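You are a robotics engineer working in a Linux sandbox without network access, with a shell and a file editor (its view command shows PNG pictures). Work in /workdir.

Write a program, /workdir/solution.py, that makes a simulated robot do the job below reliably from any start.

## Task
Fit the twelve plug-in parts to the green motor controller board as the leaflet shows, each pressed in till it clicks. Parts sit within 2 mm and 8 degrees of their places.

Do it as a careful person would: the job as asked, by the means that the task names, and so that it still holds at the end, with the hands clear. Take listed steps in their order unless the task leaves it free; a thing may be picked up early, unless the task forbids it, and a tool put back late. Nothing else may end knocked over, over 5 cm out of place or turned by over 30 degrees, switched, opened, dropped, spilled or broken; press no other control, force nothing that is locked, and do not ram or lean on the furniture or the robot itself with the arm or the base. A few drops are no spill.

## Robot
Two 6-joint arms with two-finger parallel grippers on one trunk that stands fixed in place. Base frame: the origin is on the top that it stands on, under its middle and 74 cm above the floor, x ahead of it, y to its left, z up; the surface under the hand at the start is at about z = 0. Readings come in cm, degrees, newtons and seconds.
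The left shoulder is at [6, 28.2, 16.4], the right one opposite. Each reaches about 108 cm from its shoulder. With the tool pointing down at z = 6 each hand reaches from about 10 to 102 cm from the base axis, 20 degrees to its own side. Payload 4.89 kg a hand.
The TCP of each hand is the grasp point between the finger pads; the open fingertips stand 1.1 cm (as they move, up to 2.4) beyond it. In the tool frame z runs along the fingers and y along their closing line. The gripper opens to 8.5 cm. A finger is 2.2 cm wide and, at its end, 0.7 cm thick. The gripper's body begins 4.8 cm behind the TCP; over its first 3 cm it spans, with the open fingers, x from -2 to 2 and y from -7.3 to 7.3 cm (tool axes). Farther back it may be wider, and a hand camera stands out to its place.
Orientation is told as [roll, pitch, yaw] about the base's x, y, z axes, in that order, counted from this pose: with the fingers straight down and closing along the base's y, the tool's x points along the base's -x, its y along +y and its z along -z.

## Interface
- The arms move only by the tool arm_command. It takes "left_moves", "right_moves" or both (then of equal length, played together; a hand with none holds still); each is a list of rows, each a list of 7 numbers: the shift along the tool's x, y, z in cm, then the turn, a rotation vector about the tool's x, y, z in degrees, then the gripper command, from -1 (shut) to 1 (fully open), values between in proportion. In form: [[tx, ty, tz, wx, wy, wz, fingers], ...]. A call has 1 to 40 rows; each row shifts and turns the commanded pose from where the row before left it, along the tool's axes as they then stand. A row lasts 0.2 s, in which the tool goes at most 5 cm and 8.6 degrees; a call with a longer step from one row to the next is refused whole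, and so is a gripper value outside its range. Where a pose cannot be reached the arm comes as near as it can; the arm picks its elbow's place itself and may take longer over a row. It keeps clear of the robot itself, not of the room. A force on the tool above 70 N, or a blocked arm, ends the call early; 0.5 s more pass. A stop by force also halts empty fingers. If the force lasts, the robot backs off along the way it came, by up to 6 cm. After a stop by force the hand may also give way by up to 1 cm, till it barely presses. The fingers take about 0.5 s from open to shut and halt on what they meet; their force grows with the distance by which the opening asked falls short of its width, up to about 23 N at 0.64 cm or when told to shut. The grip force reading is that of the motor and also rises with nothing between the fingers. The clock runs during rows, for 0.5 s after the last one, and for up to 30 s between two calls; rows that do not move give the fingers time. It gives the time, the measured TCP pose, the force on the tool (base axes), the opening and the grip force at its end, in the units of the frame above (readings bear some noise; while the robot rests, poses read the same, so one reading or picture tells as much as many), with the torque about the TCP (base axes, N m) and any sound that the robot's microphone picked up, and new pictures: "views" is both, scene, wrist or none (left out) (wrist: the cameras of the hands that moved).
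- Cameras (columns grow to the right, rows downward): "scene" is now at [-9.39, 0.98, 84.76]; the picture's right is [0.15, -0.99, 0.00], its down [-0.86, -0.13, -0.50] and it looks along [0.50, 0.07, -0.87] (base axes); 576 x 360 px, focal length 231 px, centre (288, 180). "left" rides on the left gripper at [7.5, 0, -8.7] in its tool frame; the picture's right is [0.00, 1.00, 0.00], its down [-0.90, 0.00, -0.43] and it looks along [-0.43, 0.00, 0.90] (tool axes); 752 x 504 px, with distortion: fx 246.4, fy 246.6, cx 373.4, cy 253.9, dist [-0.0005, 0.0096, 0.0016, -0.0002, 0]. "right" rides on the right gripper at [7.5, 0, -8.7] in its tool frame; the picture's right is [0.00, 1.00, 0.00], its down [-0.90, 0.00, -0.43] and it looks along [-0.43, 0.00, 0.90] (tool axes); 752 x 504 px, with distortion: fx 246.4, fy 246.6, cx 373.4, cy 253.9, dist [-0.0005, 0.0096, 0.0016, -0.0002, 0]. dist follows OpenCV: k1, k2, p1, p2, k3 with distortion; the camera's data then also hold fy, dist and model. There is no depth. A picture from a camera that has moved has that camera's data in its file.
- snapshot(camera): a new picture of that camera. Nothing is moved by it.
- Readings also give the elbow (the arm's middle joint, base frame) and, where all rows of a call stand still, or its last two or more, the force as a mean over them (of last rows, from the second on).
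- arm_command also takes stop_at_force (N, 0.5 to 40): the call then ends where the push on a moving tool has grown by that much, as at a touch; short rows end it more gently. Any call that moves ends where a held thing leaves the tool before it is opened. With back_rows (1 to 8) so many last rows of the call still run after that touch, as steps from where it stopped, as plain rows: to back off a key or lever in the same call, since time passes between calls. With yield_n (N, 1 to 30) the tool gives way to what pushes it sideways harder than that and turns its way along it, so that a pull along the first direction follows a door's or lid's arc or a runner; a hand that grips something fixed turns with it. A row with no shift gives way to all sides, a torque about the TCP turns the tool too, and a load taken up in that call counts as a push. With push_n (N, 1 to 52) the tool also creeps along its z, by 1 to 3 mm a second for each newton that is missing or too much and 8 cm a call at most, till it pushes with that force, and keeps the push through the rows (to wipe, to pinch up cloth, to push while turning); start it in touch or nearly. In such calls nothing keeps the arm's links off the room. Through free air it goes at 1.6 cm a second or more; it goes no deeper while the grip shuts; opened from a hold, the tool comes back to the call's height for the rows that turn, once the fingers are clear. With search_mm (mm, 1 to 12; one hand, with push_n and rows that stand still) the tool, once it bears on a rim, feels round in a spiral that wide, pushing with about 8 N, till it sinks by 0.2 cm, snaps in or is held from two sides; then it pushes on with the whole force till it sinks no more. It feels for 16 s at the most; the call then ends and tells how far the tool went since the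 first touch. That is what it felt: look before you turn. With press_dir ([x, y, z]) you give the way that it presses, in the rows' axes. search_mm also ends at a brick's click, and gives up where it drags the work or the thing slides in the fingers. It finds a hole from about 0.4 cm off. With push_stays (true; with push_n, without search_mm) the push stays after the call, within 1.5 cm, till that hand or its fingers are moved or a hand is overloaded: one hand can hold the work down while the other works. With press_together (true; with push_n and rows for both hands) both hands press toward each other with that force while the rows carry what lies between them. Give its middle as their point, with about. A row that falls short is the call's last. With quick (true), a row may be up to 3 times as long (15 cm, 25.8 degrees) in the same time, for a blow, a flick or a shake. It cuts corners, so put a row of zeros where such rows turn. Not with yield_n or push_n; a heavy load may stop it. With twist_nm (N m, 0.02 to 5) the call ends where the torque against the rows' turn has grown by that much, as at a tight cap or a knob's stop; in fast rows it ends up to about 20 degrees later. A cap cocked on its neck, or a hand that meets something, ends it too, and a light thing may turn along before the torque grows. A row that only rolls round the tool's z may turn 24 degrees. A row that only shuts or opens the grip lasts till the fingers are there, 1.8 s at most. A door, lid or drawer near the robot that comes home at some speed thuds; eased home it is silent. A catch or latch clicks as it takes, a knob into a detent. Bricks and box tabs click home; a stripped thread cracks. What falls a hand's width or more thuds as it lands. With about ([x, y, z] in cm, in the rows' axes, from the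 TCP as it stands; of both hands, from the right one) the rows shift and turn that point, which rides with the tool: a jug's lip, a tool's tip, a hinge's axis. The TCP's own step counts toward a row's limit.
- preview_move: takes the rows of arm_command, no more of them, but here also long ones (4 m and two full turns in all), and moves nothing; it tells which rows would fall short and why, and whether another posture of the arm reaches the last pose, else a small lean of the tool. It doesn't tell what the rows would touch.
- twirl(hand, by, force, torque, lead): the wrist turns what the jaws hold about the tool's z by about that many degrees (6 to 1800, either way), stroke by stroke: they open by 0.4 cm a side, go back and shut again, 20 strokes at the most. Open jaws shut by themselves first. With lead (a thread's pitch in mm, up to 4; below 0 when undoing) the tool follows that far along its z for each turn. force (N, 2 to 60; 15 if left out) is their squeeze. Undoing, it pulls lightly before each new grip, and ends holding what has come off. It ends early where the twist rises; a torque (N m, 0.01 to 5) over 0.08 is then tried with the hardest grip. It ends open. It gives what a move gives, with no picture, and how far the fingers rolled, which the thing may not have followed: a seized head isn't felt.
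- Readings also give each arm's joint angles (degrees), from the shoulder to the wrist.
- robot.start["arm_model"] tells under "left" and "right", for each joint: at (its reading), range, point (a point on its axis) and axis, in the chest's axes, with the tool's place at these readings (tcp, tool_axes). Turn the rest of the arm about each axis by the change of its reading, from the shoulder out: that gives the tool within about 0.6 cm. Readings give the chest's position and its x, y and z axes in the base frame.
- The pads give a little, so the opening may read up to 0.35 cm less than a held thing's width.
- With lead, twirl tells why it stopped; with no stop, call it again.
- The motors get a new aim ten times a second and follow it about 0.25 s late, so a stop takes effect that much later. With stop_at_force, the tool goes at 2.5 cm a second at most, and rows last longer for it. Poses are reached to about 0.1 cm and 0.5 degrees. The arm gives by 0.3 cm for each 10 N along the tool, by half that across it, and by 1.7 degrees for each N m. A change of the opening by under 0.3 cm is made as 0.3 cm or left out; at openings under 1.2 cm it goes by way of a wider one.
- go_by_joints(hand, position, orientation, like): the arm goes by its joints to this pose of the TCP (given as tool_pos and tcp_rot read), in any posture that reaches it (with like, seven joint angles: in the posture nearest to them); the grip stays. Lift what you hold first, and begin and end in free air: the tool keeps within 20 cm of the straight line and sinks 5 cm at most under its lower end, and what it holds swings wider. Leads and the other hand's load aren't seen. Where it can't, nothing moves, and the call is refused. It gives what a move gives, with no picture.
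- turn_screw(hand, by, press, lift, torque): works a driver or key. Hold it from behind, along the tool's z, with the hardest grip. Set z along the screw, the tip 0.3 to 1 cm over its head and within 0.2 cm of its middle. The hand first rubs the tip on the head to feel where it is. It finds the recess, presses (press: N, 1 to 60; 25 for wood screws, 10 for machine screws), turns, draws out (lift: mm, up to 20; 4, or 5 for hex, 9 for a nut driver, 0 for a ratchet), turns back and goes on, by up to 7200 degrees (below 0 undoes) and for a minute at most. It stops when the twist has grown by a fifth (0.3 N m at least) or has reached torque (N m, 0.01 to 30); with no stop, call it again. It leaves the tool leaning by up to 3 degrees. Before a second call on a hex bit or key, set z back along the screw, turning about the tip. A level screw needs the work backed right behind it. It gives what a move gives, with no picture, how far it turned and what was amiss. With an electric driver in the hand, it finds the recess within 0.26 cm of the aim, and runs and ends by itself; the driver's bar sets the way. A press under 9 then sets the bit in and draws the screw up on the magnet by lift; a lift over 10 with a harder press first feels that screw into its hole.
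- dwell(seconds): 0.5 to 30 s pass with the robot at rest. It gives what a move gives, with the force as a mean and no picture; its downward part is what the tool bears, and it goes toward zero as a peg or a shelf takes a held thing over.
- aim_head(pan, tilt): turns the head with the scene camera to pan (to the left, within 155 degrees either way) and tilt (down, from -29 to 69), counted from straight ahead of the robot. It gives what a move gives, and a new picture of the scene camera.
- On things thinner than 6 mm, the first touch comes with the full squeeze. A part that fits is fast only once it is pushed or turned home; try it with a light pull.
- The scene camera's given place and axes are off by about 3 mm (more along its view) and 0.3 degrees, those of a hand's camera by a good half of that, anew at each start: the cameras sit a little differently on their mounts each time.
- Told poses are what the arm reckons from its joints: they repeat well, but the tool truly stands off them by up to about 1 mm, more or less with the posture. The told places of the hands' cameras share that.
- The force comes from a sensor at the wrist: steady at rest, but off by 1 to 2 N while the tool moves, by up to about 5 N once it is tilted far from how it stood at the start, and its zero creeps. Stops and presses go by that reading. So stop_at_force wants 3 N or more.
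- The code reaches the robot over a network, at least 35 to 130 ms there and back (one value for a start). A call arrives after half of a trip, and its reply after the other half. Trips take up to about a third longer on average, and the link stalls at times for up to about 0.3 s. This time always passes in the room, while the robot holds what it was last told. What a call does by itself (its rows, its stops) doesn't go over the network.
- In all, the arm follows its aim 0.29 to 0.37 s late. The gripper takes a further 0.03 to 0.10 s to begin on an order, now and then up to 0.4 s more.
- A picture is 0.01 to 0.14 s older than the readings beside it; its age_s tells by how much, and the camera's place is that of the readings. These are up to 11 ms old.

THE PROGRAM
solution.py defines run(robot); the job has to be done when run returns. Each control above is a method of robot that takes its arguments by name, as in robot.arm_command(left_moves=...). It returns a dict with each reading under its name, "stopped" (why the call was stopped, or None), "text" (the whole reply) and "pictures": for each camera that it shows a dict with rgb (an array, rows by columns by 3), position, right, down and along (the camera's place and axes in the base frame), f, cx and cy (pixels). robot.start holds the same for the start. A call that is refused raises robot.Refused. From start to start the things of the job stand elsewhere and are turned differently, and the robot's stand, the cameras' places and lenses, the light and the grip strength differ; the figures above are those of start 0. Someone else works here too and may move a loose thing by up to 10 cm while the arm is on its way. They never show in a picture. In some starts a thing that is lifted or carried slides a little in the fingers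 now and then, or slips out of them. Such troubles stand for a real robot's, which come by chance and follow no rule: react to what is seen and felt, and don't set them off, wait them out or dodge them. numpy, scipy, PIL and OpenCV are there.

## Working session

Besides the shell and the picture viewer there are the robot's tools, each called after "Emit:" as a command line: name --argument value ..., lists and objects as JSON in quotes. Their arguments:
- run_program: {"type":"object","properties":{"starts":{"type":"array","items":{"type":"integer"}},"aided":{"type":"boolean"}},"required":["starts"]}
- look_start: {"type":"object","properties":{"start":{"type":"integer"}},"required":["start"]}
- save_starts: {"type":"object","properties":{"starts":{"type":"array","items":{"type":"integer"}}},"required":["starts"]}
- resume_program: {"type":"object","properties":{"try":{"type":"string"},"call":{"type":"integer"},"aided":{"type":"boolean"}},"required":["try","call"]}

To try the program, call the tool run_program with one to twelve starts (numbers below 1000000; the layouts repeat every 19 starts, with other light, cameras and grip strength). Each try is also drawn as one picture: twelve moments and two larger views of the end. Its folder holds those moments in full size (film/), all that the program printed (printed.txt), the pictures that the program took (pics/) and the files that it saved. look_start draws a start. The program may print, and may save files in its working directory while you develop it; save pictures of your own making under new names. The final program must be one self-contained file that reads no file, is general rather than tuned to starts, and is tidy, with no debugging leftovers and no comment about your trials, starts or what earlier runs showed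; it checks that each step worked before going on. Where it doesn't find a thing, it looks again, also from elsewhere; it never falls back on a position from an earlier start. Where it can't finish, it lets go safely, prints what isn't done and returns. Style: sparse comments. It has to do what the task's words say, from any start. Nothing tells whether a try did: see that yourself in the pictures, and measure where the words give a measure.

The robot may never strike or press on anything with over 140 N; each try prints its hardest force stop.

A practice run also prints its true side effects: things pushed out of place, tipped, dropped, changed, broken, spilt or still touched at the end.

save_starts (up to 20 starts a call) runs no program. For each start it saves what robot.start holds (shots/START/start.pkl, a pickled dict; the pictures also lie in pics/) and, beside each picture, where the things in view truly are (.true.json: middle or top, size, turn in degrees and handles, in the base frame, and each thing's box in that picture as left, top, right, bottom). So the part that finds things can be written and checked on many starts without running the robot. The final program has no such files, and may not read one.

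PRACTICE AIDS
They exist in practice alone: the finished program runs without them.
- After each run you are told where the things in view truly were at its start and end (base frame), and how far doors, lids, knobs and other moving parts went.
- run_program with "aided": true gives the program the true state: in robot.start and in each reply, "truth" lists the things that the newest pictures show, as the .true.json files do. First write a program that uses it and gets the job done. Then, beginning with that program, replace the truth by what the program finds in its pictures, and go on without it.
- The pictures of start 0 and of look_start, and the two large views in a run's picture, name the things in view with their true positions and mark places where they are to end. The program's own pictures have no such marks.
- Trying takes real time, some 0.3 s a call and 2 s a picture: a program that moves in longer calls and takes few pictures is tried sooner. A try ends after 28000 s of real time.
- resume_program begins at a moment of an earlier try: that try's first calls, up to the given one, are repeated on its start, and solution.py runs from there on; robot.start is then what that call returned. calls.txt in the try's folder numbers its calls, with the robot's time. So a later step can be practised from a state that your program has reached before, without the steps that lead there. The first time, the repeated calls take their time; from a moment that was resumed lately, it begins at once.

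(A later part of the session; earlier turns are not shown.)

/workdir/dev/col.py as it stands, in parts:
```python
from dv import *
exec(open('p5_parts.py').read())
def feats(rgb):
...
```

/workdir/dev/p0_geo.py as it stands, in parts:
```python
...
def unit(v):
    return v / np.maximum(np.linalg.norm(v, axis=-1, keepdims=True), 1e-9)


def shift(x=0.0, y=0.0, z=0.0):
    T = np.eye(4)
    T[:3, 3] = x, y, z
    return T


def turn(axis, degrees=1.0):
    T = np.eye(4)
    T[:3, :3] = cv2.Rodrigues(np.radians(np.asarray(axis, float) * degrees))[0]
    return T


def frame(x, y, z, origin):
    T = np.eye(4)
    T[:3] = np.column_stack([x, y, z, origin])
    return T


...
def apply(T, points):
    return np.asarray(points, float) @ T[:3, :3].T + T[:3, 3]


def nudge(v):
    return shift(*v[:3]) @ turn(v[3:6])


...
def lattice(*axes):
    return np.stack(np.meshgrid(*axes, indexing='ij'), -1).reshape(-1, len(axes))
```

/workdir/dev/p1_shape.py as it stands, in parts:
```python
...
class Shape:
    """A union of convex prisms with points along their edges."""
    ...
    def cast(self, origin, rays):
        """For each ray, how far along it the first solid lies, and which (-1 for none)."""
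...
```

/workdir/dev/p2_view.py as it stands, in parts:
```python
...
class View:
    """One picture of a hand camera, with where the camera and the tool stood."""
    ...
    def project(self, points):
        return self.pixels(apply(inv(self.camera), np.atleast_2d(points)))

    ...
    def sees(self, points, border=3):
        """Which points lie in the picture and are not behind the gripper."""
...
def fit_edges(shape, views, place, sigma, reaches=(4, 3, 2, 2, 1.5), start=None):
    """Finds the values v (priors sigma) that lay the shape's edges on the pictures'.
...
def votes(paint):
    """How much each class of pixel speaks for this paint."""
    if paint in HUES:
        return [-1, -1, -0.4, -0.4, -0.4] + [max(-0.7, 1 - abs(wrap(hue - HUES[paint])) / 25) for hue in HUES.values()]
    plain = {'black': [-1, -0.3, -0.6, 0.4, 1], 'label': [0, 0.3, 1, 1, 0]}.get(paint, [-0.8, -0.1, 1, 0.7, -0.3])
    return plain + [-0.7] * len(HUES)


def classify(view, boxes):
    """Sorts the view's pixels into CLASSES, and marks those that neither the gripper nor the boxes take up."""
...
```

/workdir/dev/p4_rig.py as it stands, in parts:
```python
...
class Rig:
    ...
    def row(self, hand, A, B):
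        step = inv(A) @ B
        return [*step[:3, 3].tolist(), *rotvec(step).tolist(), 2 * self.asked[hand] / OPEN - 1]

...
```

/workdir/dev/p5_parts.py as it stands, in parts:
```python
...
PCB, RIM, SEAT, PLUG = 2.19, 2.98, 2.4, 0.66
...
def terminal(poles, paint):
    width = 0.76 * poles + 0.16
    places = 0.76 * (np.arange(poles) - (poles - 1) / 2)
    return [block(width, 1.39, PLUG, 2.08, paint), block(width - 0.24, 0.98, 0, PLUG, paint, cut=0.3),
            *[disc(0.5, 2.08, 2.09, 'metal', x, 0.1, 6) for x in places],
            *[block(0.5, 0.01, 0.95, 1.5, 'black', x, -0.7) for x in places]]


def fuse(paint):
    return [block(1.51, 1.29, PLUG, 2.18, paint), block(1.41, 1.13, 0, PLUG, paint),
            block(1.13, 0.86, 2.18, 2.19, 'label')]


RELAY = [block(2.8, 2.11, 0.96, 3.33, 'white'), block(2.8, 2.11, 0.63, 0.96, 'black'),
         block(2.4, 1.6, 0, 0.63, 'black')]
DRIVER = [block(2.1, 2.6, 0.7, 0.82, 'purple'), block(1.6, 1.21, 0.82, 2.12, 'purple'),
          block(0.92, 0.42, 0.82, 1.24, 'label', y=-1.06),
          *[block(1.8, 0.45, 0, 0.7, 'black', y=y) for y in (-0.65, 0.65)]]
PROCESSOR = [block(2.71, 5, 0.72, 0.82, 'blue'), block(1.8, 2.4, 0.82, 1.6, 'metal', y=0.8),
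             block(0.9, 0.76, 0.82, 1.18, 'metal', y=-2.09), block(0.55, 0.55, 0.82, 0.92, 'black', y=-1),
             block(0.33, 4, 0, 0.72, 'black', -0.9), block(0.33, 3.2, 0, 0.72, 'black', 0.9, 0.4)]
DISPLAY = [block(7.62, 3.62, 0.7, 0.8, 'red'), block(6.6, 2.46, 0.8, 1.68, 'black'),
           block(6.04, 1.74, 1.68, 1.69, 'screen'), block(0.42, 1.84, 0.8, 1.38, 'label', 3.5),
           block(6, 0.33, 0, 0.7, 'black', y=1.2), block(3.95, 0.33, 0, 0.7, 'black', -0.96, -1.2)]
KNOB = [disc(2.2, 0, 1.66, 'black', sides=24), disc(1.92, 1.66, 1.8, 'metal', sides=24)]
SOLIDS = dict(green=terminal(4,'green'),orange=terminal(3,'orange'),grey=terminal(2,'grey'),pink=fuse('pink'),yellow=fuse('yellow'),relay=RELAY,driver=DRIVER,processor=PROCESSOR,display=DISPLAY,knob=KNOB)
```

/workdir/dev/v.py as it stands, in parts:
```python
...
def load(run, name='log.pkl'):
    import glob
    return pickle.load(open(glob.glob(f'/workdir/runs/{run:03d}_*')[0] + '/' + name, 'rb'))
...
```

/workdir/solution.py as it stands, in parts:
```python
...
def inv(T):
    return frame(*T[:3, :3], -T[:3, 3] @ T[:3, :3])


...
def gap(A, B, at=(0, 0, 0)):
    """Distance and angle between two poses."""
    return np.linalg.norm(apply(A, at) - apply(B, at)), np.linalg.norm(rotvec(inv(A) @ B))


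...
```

View /workdir/pics/a.png

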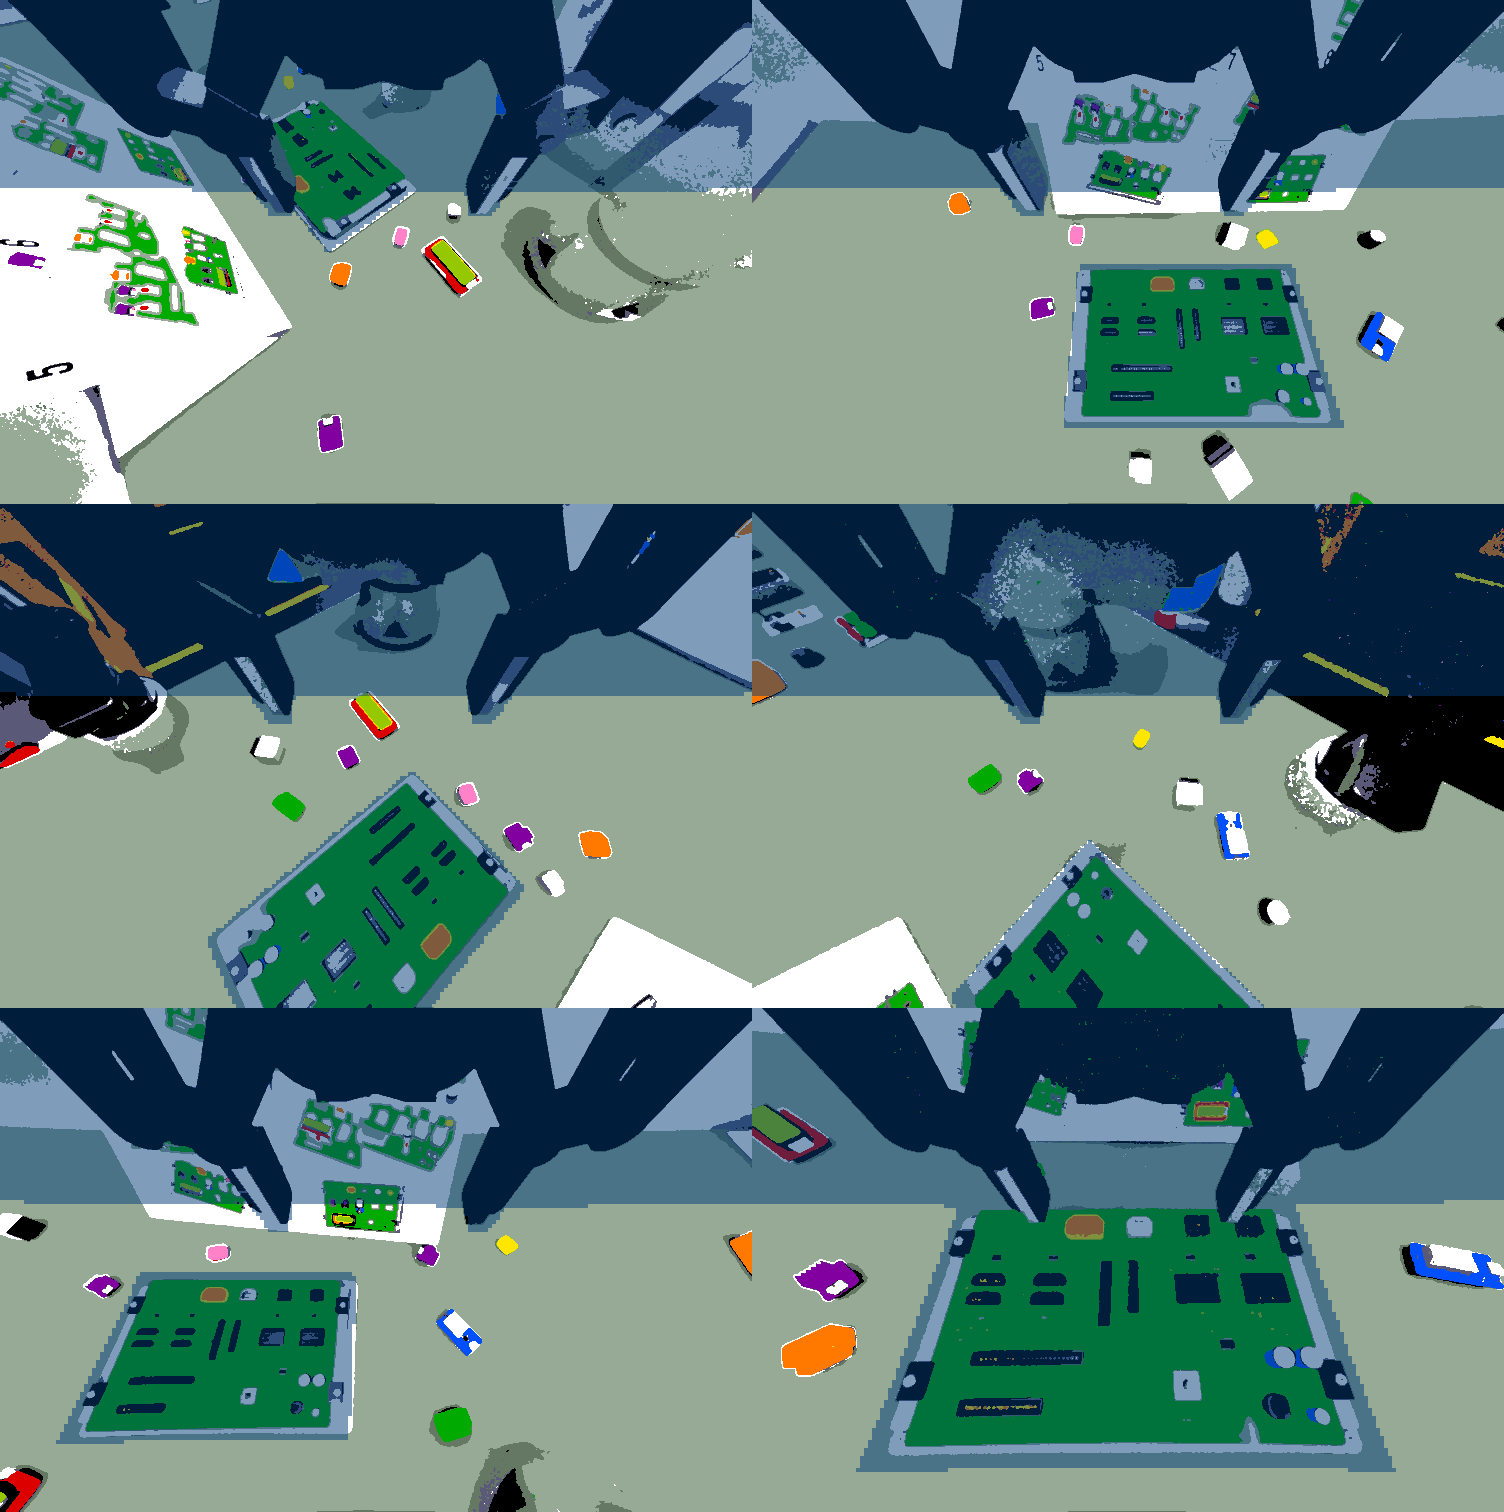

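```bash
cd /workdir/dev; python - <<'E'
s=open('p5_parts.py').read()
s=s[:s.index('SOLIDS = dict')]
s+='''

def resting_poses(solids, symmetry):
    """The ways in which a part can lie still on the table, upright first."""
    bulky = [Shape([solid]) for solid in solids if Shape([solid]).size.min() > 0.05]
    centre = np.average([s.middle for s in bulky], 0, [s.size.prod() for s in bulky])
    planes = ConvexHull(np.vstack([s.corners for s in bulky])).equations
    poses = []
    for plane in sorted(planes, key=lambda p: p[2]):
        down = plane[:3]
        foot = centre - down * (down @ centre + plane[3])
        others = planes[planes[:, :3] @ down < 0.9999]
        if (others @ np.r_[foot, 1]).max() < -0.002 and not any(
                (pose @ twin)[2, :3] @ down < -0.99 for pose in poses for twin in symmetry):
            x = unit(np.cross(X if abs(down[0]) < 0.9 else Y, down))
            poses.append(shift(z=-plane[3]) @ inv(frame(x, np.cross(x, down), -down, (0, 0, 0))))
    return poses


class Kind:
    """A kind of part. areas: the cm2 of each colour that it shows from above.

    holds: for fitting it, (closing axis, width there, where the fingertips' middle goes), best first.
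    """

    def __init__(self, name, solids, areas, holds, twins=1, seat=SEAT):
        self.name, self.holds, self.seat = name, holds, seat
        self.shape = Shape(solids)
        self.votes = np.array([votes(solid[3]) for solid in solids])
        self.areas = np.array([areas.get(name, 0) for name in ('pale', 'black', *HUES)])
        self.symmetry = [turn(Z, 360 * i / twins) for i in range(twins)]
        self.rests = resting_poses(solids, self.symmetry)

    def alike(self, A, B):
        return min(gap(A, B @ twin)[1] for twin in self.symmetry) < 40


def plan_of_assembly():
    """The parts and their places on the board, in the leaflet's order."""
    low = (0, 0, 0.85)
    grey = Kind('grey terminal block', terminal(2, 'grey'), {'pale': 4}, [(Y, 1.39, low), (X, 1.68, low)])
    orange = Kind('orange terminal block', terminal(3, 'orange'), {'orange': 6}, [(Y, 1.39, low), (X, 2.44, low)])
    green = Kind('green terminal block', terminal(4, 'green'), {'green': 7.5}, [(Y, 1.39, low)])
    yellow, pink = (Kind(paint + ' fuse', fuse(paint), {paint: 4.3}, [(Y, 1.29, low), (X, 1.51, low)], 2)
                    for paint in ('yellow', 'pink'))
    processor = Kind('processor module', PROCESSOR, {'blue': 8, 'pale': 6}, [(X, 1.8, (0, 0.35, 0.97))])
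    driver = Kind('motor driver', DRIVER, {'purple': 6.5, 'pale': 0.5},
                  [(X, 1.6, (0, 0, 1.0)), (Y, 1.21, (0, 0, 1.4))])
    relay = Kind('relay', RELAY, {'pale': 9, 'black': 2}, [(Y, 2.11, (0, 0, 1.4))], 2)
    display = Kind('display module', DISPLAY, {'red': 8, 'screen': 10, 'black': 6, 'pale': 3},
                   [(Y, 2.46, (-0.35, 0, 0.97))])
    knob = Kind('knob', KNOB, {'pale': 3, 'black': 2.7}, [(Y, 2.2, (0, 0, 0.45))], 24, seat=3.0)
    return [(grey, 1, 5.6), (orange, -3, 5.6), (green, -7.8, 5.6), (yellow, 9, 5.6), (pink, 5.2, 5.6),
            (processor, -0.44, 0.6), (driver, -9, 0.8), (driver, -5, 0.8), (relay, 4.6, 0.8), (relay, 9, 0.8),
            (display, -5.6, -4.55), (knob, 3.4, -4.8)]

# ---------------------------------------------------------------- finding a part's pose


def agreement(kind, views, pose, moves=np.zeros((1, 3))):
    """The cm2 of colour that speak for the part at this pose shifted by each move, and the cm2 that are in view."""
    total, shown = np.zeros(len(moves)), 0.0
    centre, local = apply(pose, kind.shape.middle), inv(pose)
    for view in views:
        outline = view.project(apply(pose, kind.shape.corners))
        low, high = np.clip(outline.min(0), 0, view.size), np.clip(outline.max(0), 0, view.size)
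        step = max(1, round(math.sqrt(np.prod(high - low) / 900)))
        pixels = lattice(*(np.arange(a // step * step, b, step) for a, b in zip(low, high)))
        rays = view.rays(pixels)
        depth, which = kind.shape.cast(apply(local, view.eye), rays @ local[:3, :3].T)
        hit = np.flatnonzero(which >= 0)
        hit = hit[view.sees(view.eye + rays[hit] * depth[hit, None])]
        if len(hit):
            area = (step * depth[hit].mean() / view.focal[0]) ** 2 / np.linalg.norm(rays[hit].mean(0))
            offsets = view.project(centre + moves) - view.project(centre)
            total += area * kind.votes[which[hit], view.at(view.classes, pixels[hit] + offsets[:, None])].sum(1)
            shown += area * len(hit)
    return total, shown


def share(kind, views, pose):
    total, shown = agreement(kind, views, pose)
    return total[0] / max(shown, 0.5)


def spun(kind, pose, axis, degrees):
    """The pose turned about the part's middle."""
    centre = apply(pose, kind.shape.middle)
    return shift(*centre) @ turn(axis, degrees) @ shift(*-centre) @ pose


def best_shifts(kind, views, poses, moves):
    """Each pose with the move that suits it best, as (agreement, pose), best first."""
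    found = []
    for pose in poses:
        total = agreement(kind, views, pose, moves)[0]
        found.append((total.max(), shift(*moves[total.argmax()]) @ pose))
    return sorted(found, key=lambda f: -f[0])


def flat_moves(reach, count):
    steps = np.linspace(-reach, reach, count)
    return lattice(steps, steps, [0.0])


def settle(kind, views, pose, sigma=(0.3, 0.3, 0.02, 0.3, 0.3, 6)):
    """Lays the edges of a lying part on those in the views."""
    centre = shift(*apply(pose, kind.shape.middle))

    def moved(v):
        return centre @ nudge(v) @ inv(centre) @ pose

    v, support = fit_edges(kind.shape, views, lambda v, i: inv(views[i].camera @ shift(*v[6 + 3 * i:9 + 3 * i])) @ moved(v),
                           list(sigma) + [0.03] * 3 * len(views))
    return moved(v), support


def recognise(kind, views, point, height=0.0):
    """The pose of a part that lies near the point, and by how much it beats the best unlike pose."""
    poses = []
    for rest in kind.rests:
        pose = shift(*(point - apply(rest, kind.shape.middle))[:2], height) @ rest
        span = 360 // len(kind.symmetry) if abs(rest[2, 2]) > 0.99 else 360
        poses += [spun(kind, pose, Z, yaw) for yaw in range(0, span, 15)]
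    rivals = []
    for _, pose in best_shifts(kind, views, poses, flat_moves(1.0, 11)):
        if len(rivals) < 6 and not any(kind.alike(pose, rival) for rival in rivals):
            rivals.append(pose)
    scored = []
    for pose in rivals:
        near = [spun(kind, pose, Z, yaw) for yaw in range(-12, 13, 4)]
        pose, support = settle(kind, views, best_shifts(kind, views, near, flat_moves(0.24, 7))[0][1])
        total, shown = agreement(kind, views, pose)
        scored.append((total[0] + 0.4 * support * shown, pose))
    scored.sort(key=lambda s: -s[0])
    best, pose = scored[0]
    return pose, min([best - score for score, rival in scored if not kind.alike(pose, rival)], default=9.0)
'''
open('p5_parts.py','w').write(s)
E
cat > t.py <<'E'
from dv import *
import time,sys
exec(open('p5_parts.py').read())
CAL=pickle.load(open('cal.pkl','rb')); POS=pickle.load(open('col.pkl','rb'))[1]
K={k.name:k for k,x,y in plan_of_assembly()}
rng=np.random.default_rng(0)
for k in sys.argv[1:]:
    kind=[v for n,v in K.items() if k in n][0]
    print(k,'rests',[np.round(r[2],2).tolist() for r in kind.rests]); res=[]; t0=time.time()
    for (r,_,t,vs),T in list(zip(pickle.load(open(f'inst_{k}.pkl','rb')),POS[k]))[:10]:
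        ws=[View(*a) for a in vs]
        for w in ws: classify(w,[(CAL[r][0]@shift(z=1.2),np.array([13.2,8.4,1.2]))])
        p=np.array(t['centre'])+rng.normal(size=3)*.3; row=[]
        for n in (1,2,3):
            P,m=recognise(kind,ws[:n],p); d,a=min((gap(P,T@s,kind.shape.middle) for s in kind.symmetry),key=lambda g:g[1])
            row.append(f'{d:.2f}/{a:3.0f} m{m:.1f} s{share(kind,ws[:n],P):.2f}')
        print('  ',r[4:].ljust(8),' | '.join(row))
    print(round(time.time()-t0))
E
export OMP_NUM_THREADS=1; (python t.py grey orange pink > /tmp/o1 & python t.py green yellow knob > /tmp/o2; wait); cat /tmp/o1 /tmp/o2
```

```text
grey rests [[0.0, 0.0, 1.0, 0.0], [0.0, 1.0, 0.0, 0.7], [-1.0, 0.0, 0.0, 0.84], [1.0, 0.0, 0.0, 0.84], [0.0, -1.0, 0.0, 0.7], [0.0, 0.0, -1.0, 2.08]]
   start0   0.01/  0 m0.5 s0.87 | 0.03/  0 m0.9 s0.78 | 0.03/  0 m1.8 s0.78
   start2   0.04/  0 m0.4 s0.63 | 0.03/  0 m1.0 s0.67 | 0.02/  0 m1.9 s0.75
   start3   0.14/  0 m0.5 s0.93 | 0.16/  1 m0.8 s0.87 | 0.01/  0 m1.3 s0.84
   start5   0.02/  0 m0.5 s0.81 | 0.01/  0 m1.3 s0.79 | 0.01/  0 m1.7 s0.78
   start10  0.04/  1 m0.6 s0.89 | 0.02/  0 m1.2 s0.82 | 0.01/  0 m2.1 s0.80
   start12  0.03/  0 m0.4 s0.81 | 0.02/  0 m1.3 s0.82 | 0.02/  0 m2.0 s0.79
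   start14  0.01/  0 m0.5 s0.82 | 0.01/  0 m1.4 s0.85 | 0.01/  0 m2.0 s0.87
   start17  0.01/  0 m0.5 s0.88 | 0.02/  0 m1.0 s0.86 | 0.05/  1 m1.6 s0.81
   start1   0.09/  0 m0.6 s0.92 | 0.08/  0 m1.0 s0.92 | 0.06/  0 m1.5 s0.91
   start8   0.03/  0 m0.5 s0.88 | 0.02/  0 m1.3 s0.87 | 0.02/  0 m1.8 s0.82
57
orange rests [[0.0, 0.0, 1.0, 0.0], [0.0, 1.0, 0.0, 0.7], [-1.0, 0.0, 0.0, 1.22], [1.0, 0.0, 0.0, 1.22], [0.0, -1.0, 0.0, 0.7], [0.0, 0.0, -1.0, 2.08]]
   start0   0.02/  0 m0.9 s0.96 | 0.02/  0 m2.4 s0.98 | 0.02/  0 m3.5 s0.98
   start2   0.03/  0 m0.9 s0.98 | 0.01/  0 m2.2 s0.98 | 0.02/  0 m2.9 s0.97
   start3   0.01/  0 m1.5 s0.98 | 0.02/  0 m1.9 s0.95 | 0.01/  0 m2.5 s0.94
   start5   0.03/  0 m0.8 s0.95 | 0.02/  0 m1.9 s0.97 | 0.01/  0 m3.5 s0.97
   start10  0.05/  1 m0.8 s0.97 | 0.02/  0 m2.0 s0.96 | 0.00/  0 m3.0 s0.96
   start12  0.03/  0 m1.2 s0.97 | 0.02/  0 m2.6 s0.97 | 0.01/  0 m3.5 s0.96
   start14  0.01/  0 m1.4 s0.96 | 0.01/  0 m2.4 s0.96 | 0.01/  0 m3.1 s0.96
   start17  0.02/  0 m1.4 s0.98 | 0.01/  0 m2.1 s0.96 | 0.01/  0 m2.7 s0.95
   start1   0.04/  0 m1.1 s0.99 | 0.03/  0 m2.0 s0.98 | 0.02/  0 m2.8 s0.97
   start8   0.03/  0 m1.1 s0.99 | 0.02/  0 m2.1 s0.97 | 0.02/  0 m2.8 s0.96
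45
pink rests [[0.0, 0.0, 1.0, 0.0], [0.0, 1.0, 0.0, 0.64], [-1.0, 0.0, 0.0, 0.76], [0.0, 0.0, -1.0, 2.18]]
   start0   0.03/  0 m0.7 s0.92 | 0.03/  0 m1.2 s0.92 | 0.02/  0 m2.0 s0.90
   start2   0.01/  0 m0.2 s0.94 | 0.01/  0 m1.0 s0.93 | 0.02/  0 m1.6 s0.92
   start3   0.02/  0 m0.6 s0.91 | 0.03/  0 m0.7 s0.88 | 0.02/  0 m1.3 s0.90
   start5   0.04/  0 m0.7 s0.83 | 0.02/  0 m1.7 s0.87 | 0.01/  0 m1.9 s0.88
   start10  0.01/  0 m0.9 s0.92 | 0.02/  0 m1.2 s0.90 | 0.01/  0 m1.6 s0.88
   start12  0.09/  0 m0.3 s0.96 | 0.10/  0 m0.8 s0.94 | 0.05/  0 m0.8 s0.88
   start14  0.01/  0 m0.4 s0.95 | 0.01/  0 m1.4 s0.95 | 0.01/  0 m1.9 s0.95
   start17  0.02/  0 m0.1 s0.98 | 0.01/  0 m0.8 s0.95 | 0.01/  0 m1.0 s0.94
   start1   0.02/  0 m0.2 s0.94 | 0.00/  0 m0.6 s0.92 | 0.01/  0 m0.6 s0.91
   start8   0.04/  0 m0.4 s0.91 | 0.01/  0 m1.3 s0.92 | 0.02/  0 m1.7 s0.92
31
green rests [[0.0, 0.0, 1.0, 0.0], [0.0, 1.0, 0.0, 0.7], [-1.0, 0.0, 0.0, 1.6], [1.0, 0.0, 0.0, 1.6], [0.0, -1.0, 0.0, 0.7], [0.0, 0.0, -1.0, 2.08]]
   start0   0.02/  0 m1.8 s0.99 | 0.02/  0 m2.7 s0.99 | 0.02/  0 m3.4 s0.97
   start2   0.05/  1 m0.8 s0.92 | 0.03/  0 m2.5 s0.96 | 0.02/  0 m3.8 s0.97
   start3   0.03/  0 m0.5 s0.94 | 0.03/  0 m2.0 s0.97 | 0.02/  0 m3.5 s0.98
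   start5   0.02/  0 m1.1 s1.00 | 0.02/  0 m3.0 s0.98 | 0.02/  0 m3.7 s0.97
   start10  0.04/  1 m0.9 s0.94 | 0.02/  0 m2.5 s0.97 | 0.01/  0 m3.2 s0.96
   start12  0.03/  0 m0.8 s1.00 | 0.02/  0 m2.7 s0.99 | 0.00/  0 m2.6 s0.96
   start14  0.02/  0 m1.1 s0.93 | 0.02/  0 m1.4 s0.96 | 0.01/  0 m3.0 s0.97
   start17  0.03/  1 m0.3 s0.94 | 0.02/  0 m1.6 s0.96 | 0.01/  0 m2.8 s0.96
   start1   0.04/  1 m0.7 s0.96 | 0.01/  0 m1.0 s0.93 | 0.01/  0 m1.2 s0.92
   start8   0.06/  0 m0.9 s0.90 | 0.05/  1 m2.3 s0.94 | 0.01/  0 m3.9 s0.94
47
yellow rests [[0.0, 0.0, 1.0, 0.0], [0.0, 1.0, 0.0, 0.64], [-1.0, 0.0, 0.0, 0.76], [0.0, 0.0, -1.0, 2.18]]
   start0   0.02/  0 m0.8 s0.97 | 0.02/  0 m1.4 s0.97 | 0.01/  0 m2.1 s0.92
   start2   0.07/  0 m0.3 s0.81 | 0.01/  0 m1.2 s0.89 | 0.01/  0 m1.8 s0.92
   start3   0.02/  0 m0.5 s0.87 | 0.02/  0 m0.7 s0.88 | 0.01/  0 m1.5 s0.88
   start5   0.06/  0 m0.4 s0.89 | 0.02/  0 m0.5 s0.90 | 0.01/  0 m1.1 s0.92
   start10  0.02/  0 m0.3 s0.96 | 0.01/  0 m1.3 s0.96 | 0.01/  0 m1.4 s0.92
   start12  0.03/  0 m0.5 s0.79 | 0.03/  0 m1.1 s0.87 | 0.01/  0 m1.2 s0.89
   start14  0.16/ 12 m0.5 s0.95 | 0.01/  0 m0.8 s0.99 | 0.01/  0 m1.2 s0.96
   start17  0.03/  0 m0.2 s1.00 | 0.03/  0 m0.5 s0.95 | 0.02/  0 m1.0 s0.96
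   start1   0.55/110 m0.1 s0.18 | 0.45/ 86 m0.1 s0.19 | 0.02/  0 m0.4 s0.84
   start8   0.02/  0 m0.7 s0.99 | 0.03/  0 m0.9 s0.94 | 0.02/  0 m1.3 s0.93
29
knob rests [[0.0, 0.0, 1.0, 0.0], [-0.92, 0.38, 0.0, 1.09], [0.0, 0.0, -1.0, 1.8]]
   start0   0.01/  1 m4.2 s0.89 | 0.02/  7 m9.3 s0.87 | 0.01/  1 m13.9 s0.87
   start2   0.03/  2 m4.0 s0.91 | 0.04/  2 m8.7 s0.82 | 0.04/  2 m8.9 s0.82
   start3   0.01/  5 m4.4 s0.83 | 0.02/  1 m9.6 s0.83 | 0.01/  1 m15.1 s0.83
   start5   0.03/  4 m4.1 s0.86 | 0.02/  1 m8.9 s0.87 | 0.01/  4 m13.9 s0.88
   start10  0.04/  2 m4.4 s0.87 | 0.02/  3 m8.8 s0.85 | 0.01/  3 m13.1 s0.85
   start12  0.03/  7 m3.7 s0.81 | 0.01/  7 m5.3 s0.75 | 0.01/  6 m10.0 s0.77
   start14  0.04/  6 m4.6 s0.84 | 0.01/  5 m9.8 s0.86 | 0.01/  6 m14.7 s0.87
   start17  0.01/  7 m1.6 s0.75 | 0.01/  7 m6.3 s0.80 | 0.00/  0 m11.3 s0.81
   start1   0.02/  4 m3.3 s0.93 | 0.04/  4 m7.3 s0.89 | 0.01/  3 m8.5 s0.81
   start8   0.02/  3 m4.4 s0.86 | 0.01/  6 m9.2 s0.87 | 0.02/  3 m12.7 s0.84
22
```

```bash
cd /workdir/dev; export OMP_NUM_THREADS=1; (python t.py relay display > /tmp/o1 & python t.py driver processor > /tmp/o2; wait); cat /tmp/o1 /tmp/o2 | cut -c1-330
```

```text
relay rests [[0.0, 0.0, 1.0, 0.0], [0.0, 1.0, 0.0, 1.06], [1.0, 0.0, 0.0, 1.4], [0.0, 0.0, -1.0, 3.33]]
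   start0   0.02/  0 m4.5 s0.93 | 0.02/  0 m10.0 s0.91 | 0.01/  0 m12.5 s0.86
   start0   0.05/  0 m3.5 s0.92 | 0.02/  0 m9.2 s0.92 | 0.01/  0 m12.2 s0.91
   start2   0.03/  0 m3.3 s0.80 | 0.02/  0 m6.6 s0.80 | 0.02/  0 m11.5 s0.83
   start2   0.04/  0 m3.0 s0.89 | 0.01/  0 m7.3 s0.83 | 0.01/  0 m9.8 s0.82
   start3   0.01/  0 m2.3 s0.70 | 0.01/  0 m5.3 s0.73 | 0.01/  0 m9.2 s0.68
   start3   0.01/  0 m1.5 s0.70 | 0.01/  0 m5.4 s0.79 | 0.01/  0 m8.5 s0.72
   start5   0.06/  0 m2.0 s0.77 | 0.03/  0 m5.8 s0.75 | 0.01/  0 m8.5 s0.78
   start5   0.05/  0 m1.6 s0.70 | 0.03/  0 m4.2 s0.68 | 0.01/  0 m8.2 s0.74
   start10  0.02/  0 m2.5 s0.72 | 0.01/  0 m7.1 s0.75 | 0.01/  0 m9.2 s0.73
   start10  0.04/  0 m1.6 s0.79 | 0.03/  0 m6.4 s0.71 | 0.02/  0 m9.1 s0.79
27
display rests [[0.0, 0.0, 1.0, 0.0], [0.0, 0.84, 0.54, 1.15], [0.0, -0.84, 0.54, 1.15], [0.0, 0.0, -1.0, 1.68]]
   start0   0.04/  0 m0.6 s0.61 | 0.03/  0 m2.9 s0.70 | 0.03/  0 m4.3 s0.70
   start2   0.07/  0 m0.5 s0.59 | 0.02/  0 m1.1 s0.67 | 0.01/  0 m3.0 s0.69
   start3   0.01/  0 m0.8 s0.75 | 0.01/  0 m1.4 s0.74 | 0.02/  0 m3.3 s0.73
   start5   0.03/  0 m2.1 s0.75 | 0.02/  0 m4.3 s0.73 | 0.01/  0 m5.0 s0.73
   start10  0.04/  0 m0.6 s0.69 | 0.02/  0 m3.1 s0.73 | 0.01/  0 m3.9 s0.73
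   start12  0.05/  0 m1.1 s0.72 | 0.02/  0 m2.9 s0.73 | 0.01/  0 m4.7 s0.70
   start14  0.01/  0 m2.2 s0.75 | 0.01/  0 m3.5 s0.77 | 0.01/  0 m4.6 s0.77
   start17  0.02/  0 m0.4 s0.68 | 0.01/  0 m1.3 s0.68 | 0.00/  0 m3.5 s0.69
   start1   0.06/  0 m2.2 s0.72 | 0.04/  0 m2.9 s0.66 | 0.03/  0 m3.3 s0.67
   start8   1.56/180 m0.2 s0.80 | 0.09/  0 m2.0 s0.77 | 0.10/  0 m2.6 s0.78
31
driver rests [[0.0, 0.0, 1.0, 0.0], [0.0, 0.85, 0.52, 0.75], [0.0, -0.85, 0.52, 0.75], [0.0, 1.0, -0.07, 1.36], [0.98, 0.0, -0.19, 1.19], [-0.98, 0.0, -0.19, 1.19], [0.0, -0.88, -0.47, 1.53], [0.0, 0.8, -0.6, 1.76], [0.0, 0.0, -1.0, 2.12]]
   start0   0.01/  0 m1.2 s0.92 | 0.01/  0 m2.5 s0.93 | 0.00/  0 m3.4 s0.94
   start0   0.04/  0 m1.0 s0.96 | 0.02/  0 m2.2 s0.94 | 0.01/  0 m2.9 s0.92
   start2   0.02/  0 m1.4 s0.94 | 0.02/  0 m2.1 s0.91 | 0.01/  0 m3.4 s0.92
   start2   0.05/  0 m0.7 s0.93 | 0.02/  0 m1.8 s0.92 | 0.01/  0 m3.0 s0.92
   start3   0.02/  0 m1.3 s0.95 | 0.01/  0 m2.6 s0.94 | 0.01/  0 m3.2 s0.93
   start3   0.02/  0 m0.7 s0.91 | 0.01/  0 m1.9 s0.91 | 0.01/  0 m3.2 s0.92
   start5   0.03/  0 m0.8 s0.93 | 0.03/  0 m1.7 s0.90 | 0.02/  0 m2.7 s0.91
   start5   0.05/  0 m1.1 s0.97 | 0.01/  0 m1.9 s0.93 | 0.01/  0 m3.3 s0.87
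   start10  0.04/  0 m1.2 s0.96 | 0.01/  0 m1.9 s0.93 | 0.01/  0 m3.1 s0.92
   start10  0.05/  0 m1.0 s0.87 | 0.02/  0 m1.6 s0.87 | 0.01/  0 m2.9 s0.89
55
processor rests [[0.0, 0.0, 1.0, 0.0], [0.93, 0.0, 0.37, 0.99], [-0.93, 0.0, 0.37, 0.99], [0.0, 1.0, -0.08, 2.56], [-0.86, 0.0, -0.5, 1.58], [0.86, 0.0, -0.5, 1.58], [0.0, 0.0, -1.0, 1.6]]
   start0   0.03/  0 m7.9 s0.80 | 0.02/  0 m15.5 s0.81 | 0.02/  0 m21.8 s0.82
   start2   0.04/  0 m7.4 s0.83 | 0.01/  0 m16.1 s0.84 | 0.01/  0 m24.2 s0.81
   start3   0.02/  0 m6.9 s0.79 | 0.02/  0 m14.9 s0.79 | 0.02/  0 m20.4 s0.80
   start5   0.06/  0 m8.3 s0.85 | 0.02/  0 m17.0 s0.83 | 0.01/  0 m24.3 s0.83
   start10  0.01/  0 m7.4 s0.81 | 0.02/  0 m16.0 s0.80 | 0.01/  0 m24.7 s0.81
   start12  0.01/  0 m6.7 s0.78 | 0.01/  0 m13.6 s0.71 | 0.01/  0 m19.8 s0.70
   start14  0.04/  0 m6.9 s0.75 | 0.03/  0 m14.6 s0.79 | 0.01/  0 m22.4 s0.80
   start17  0.01/  0 m7.1 s0.79 | 0.02/  0 m13.7 s0.80 | 0.01/  0 m21.5 s0.81
   start1   0.02/  0 m9.2 s0.88 | 0.01/  0 m15.4 s0.85 | 0.01/  0 m21.6 s0.80
   start8   0.03/  0 m6.3 s0.78 | 0.01/  0 m14.0 s0.79 | 0.01/  0 m23.4 s0.82
45
```

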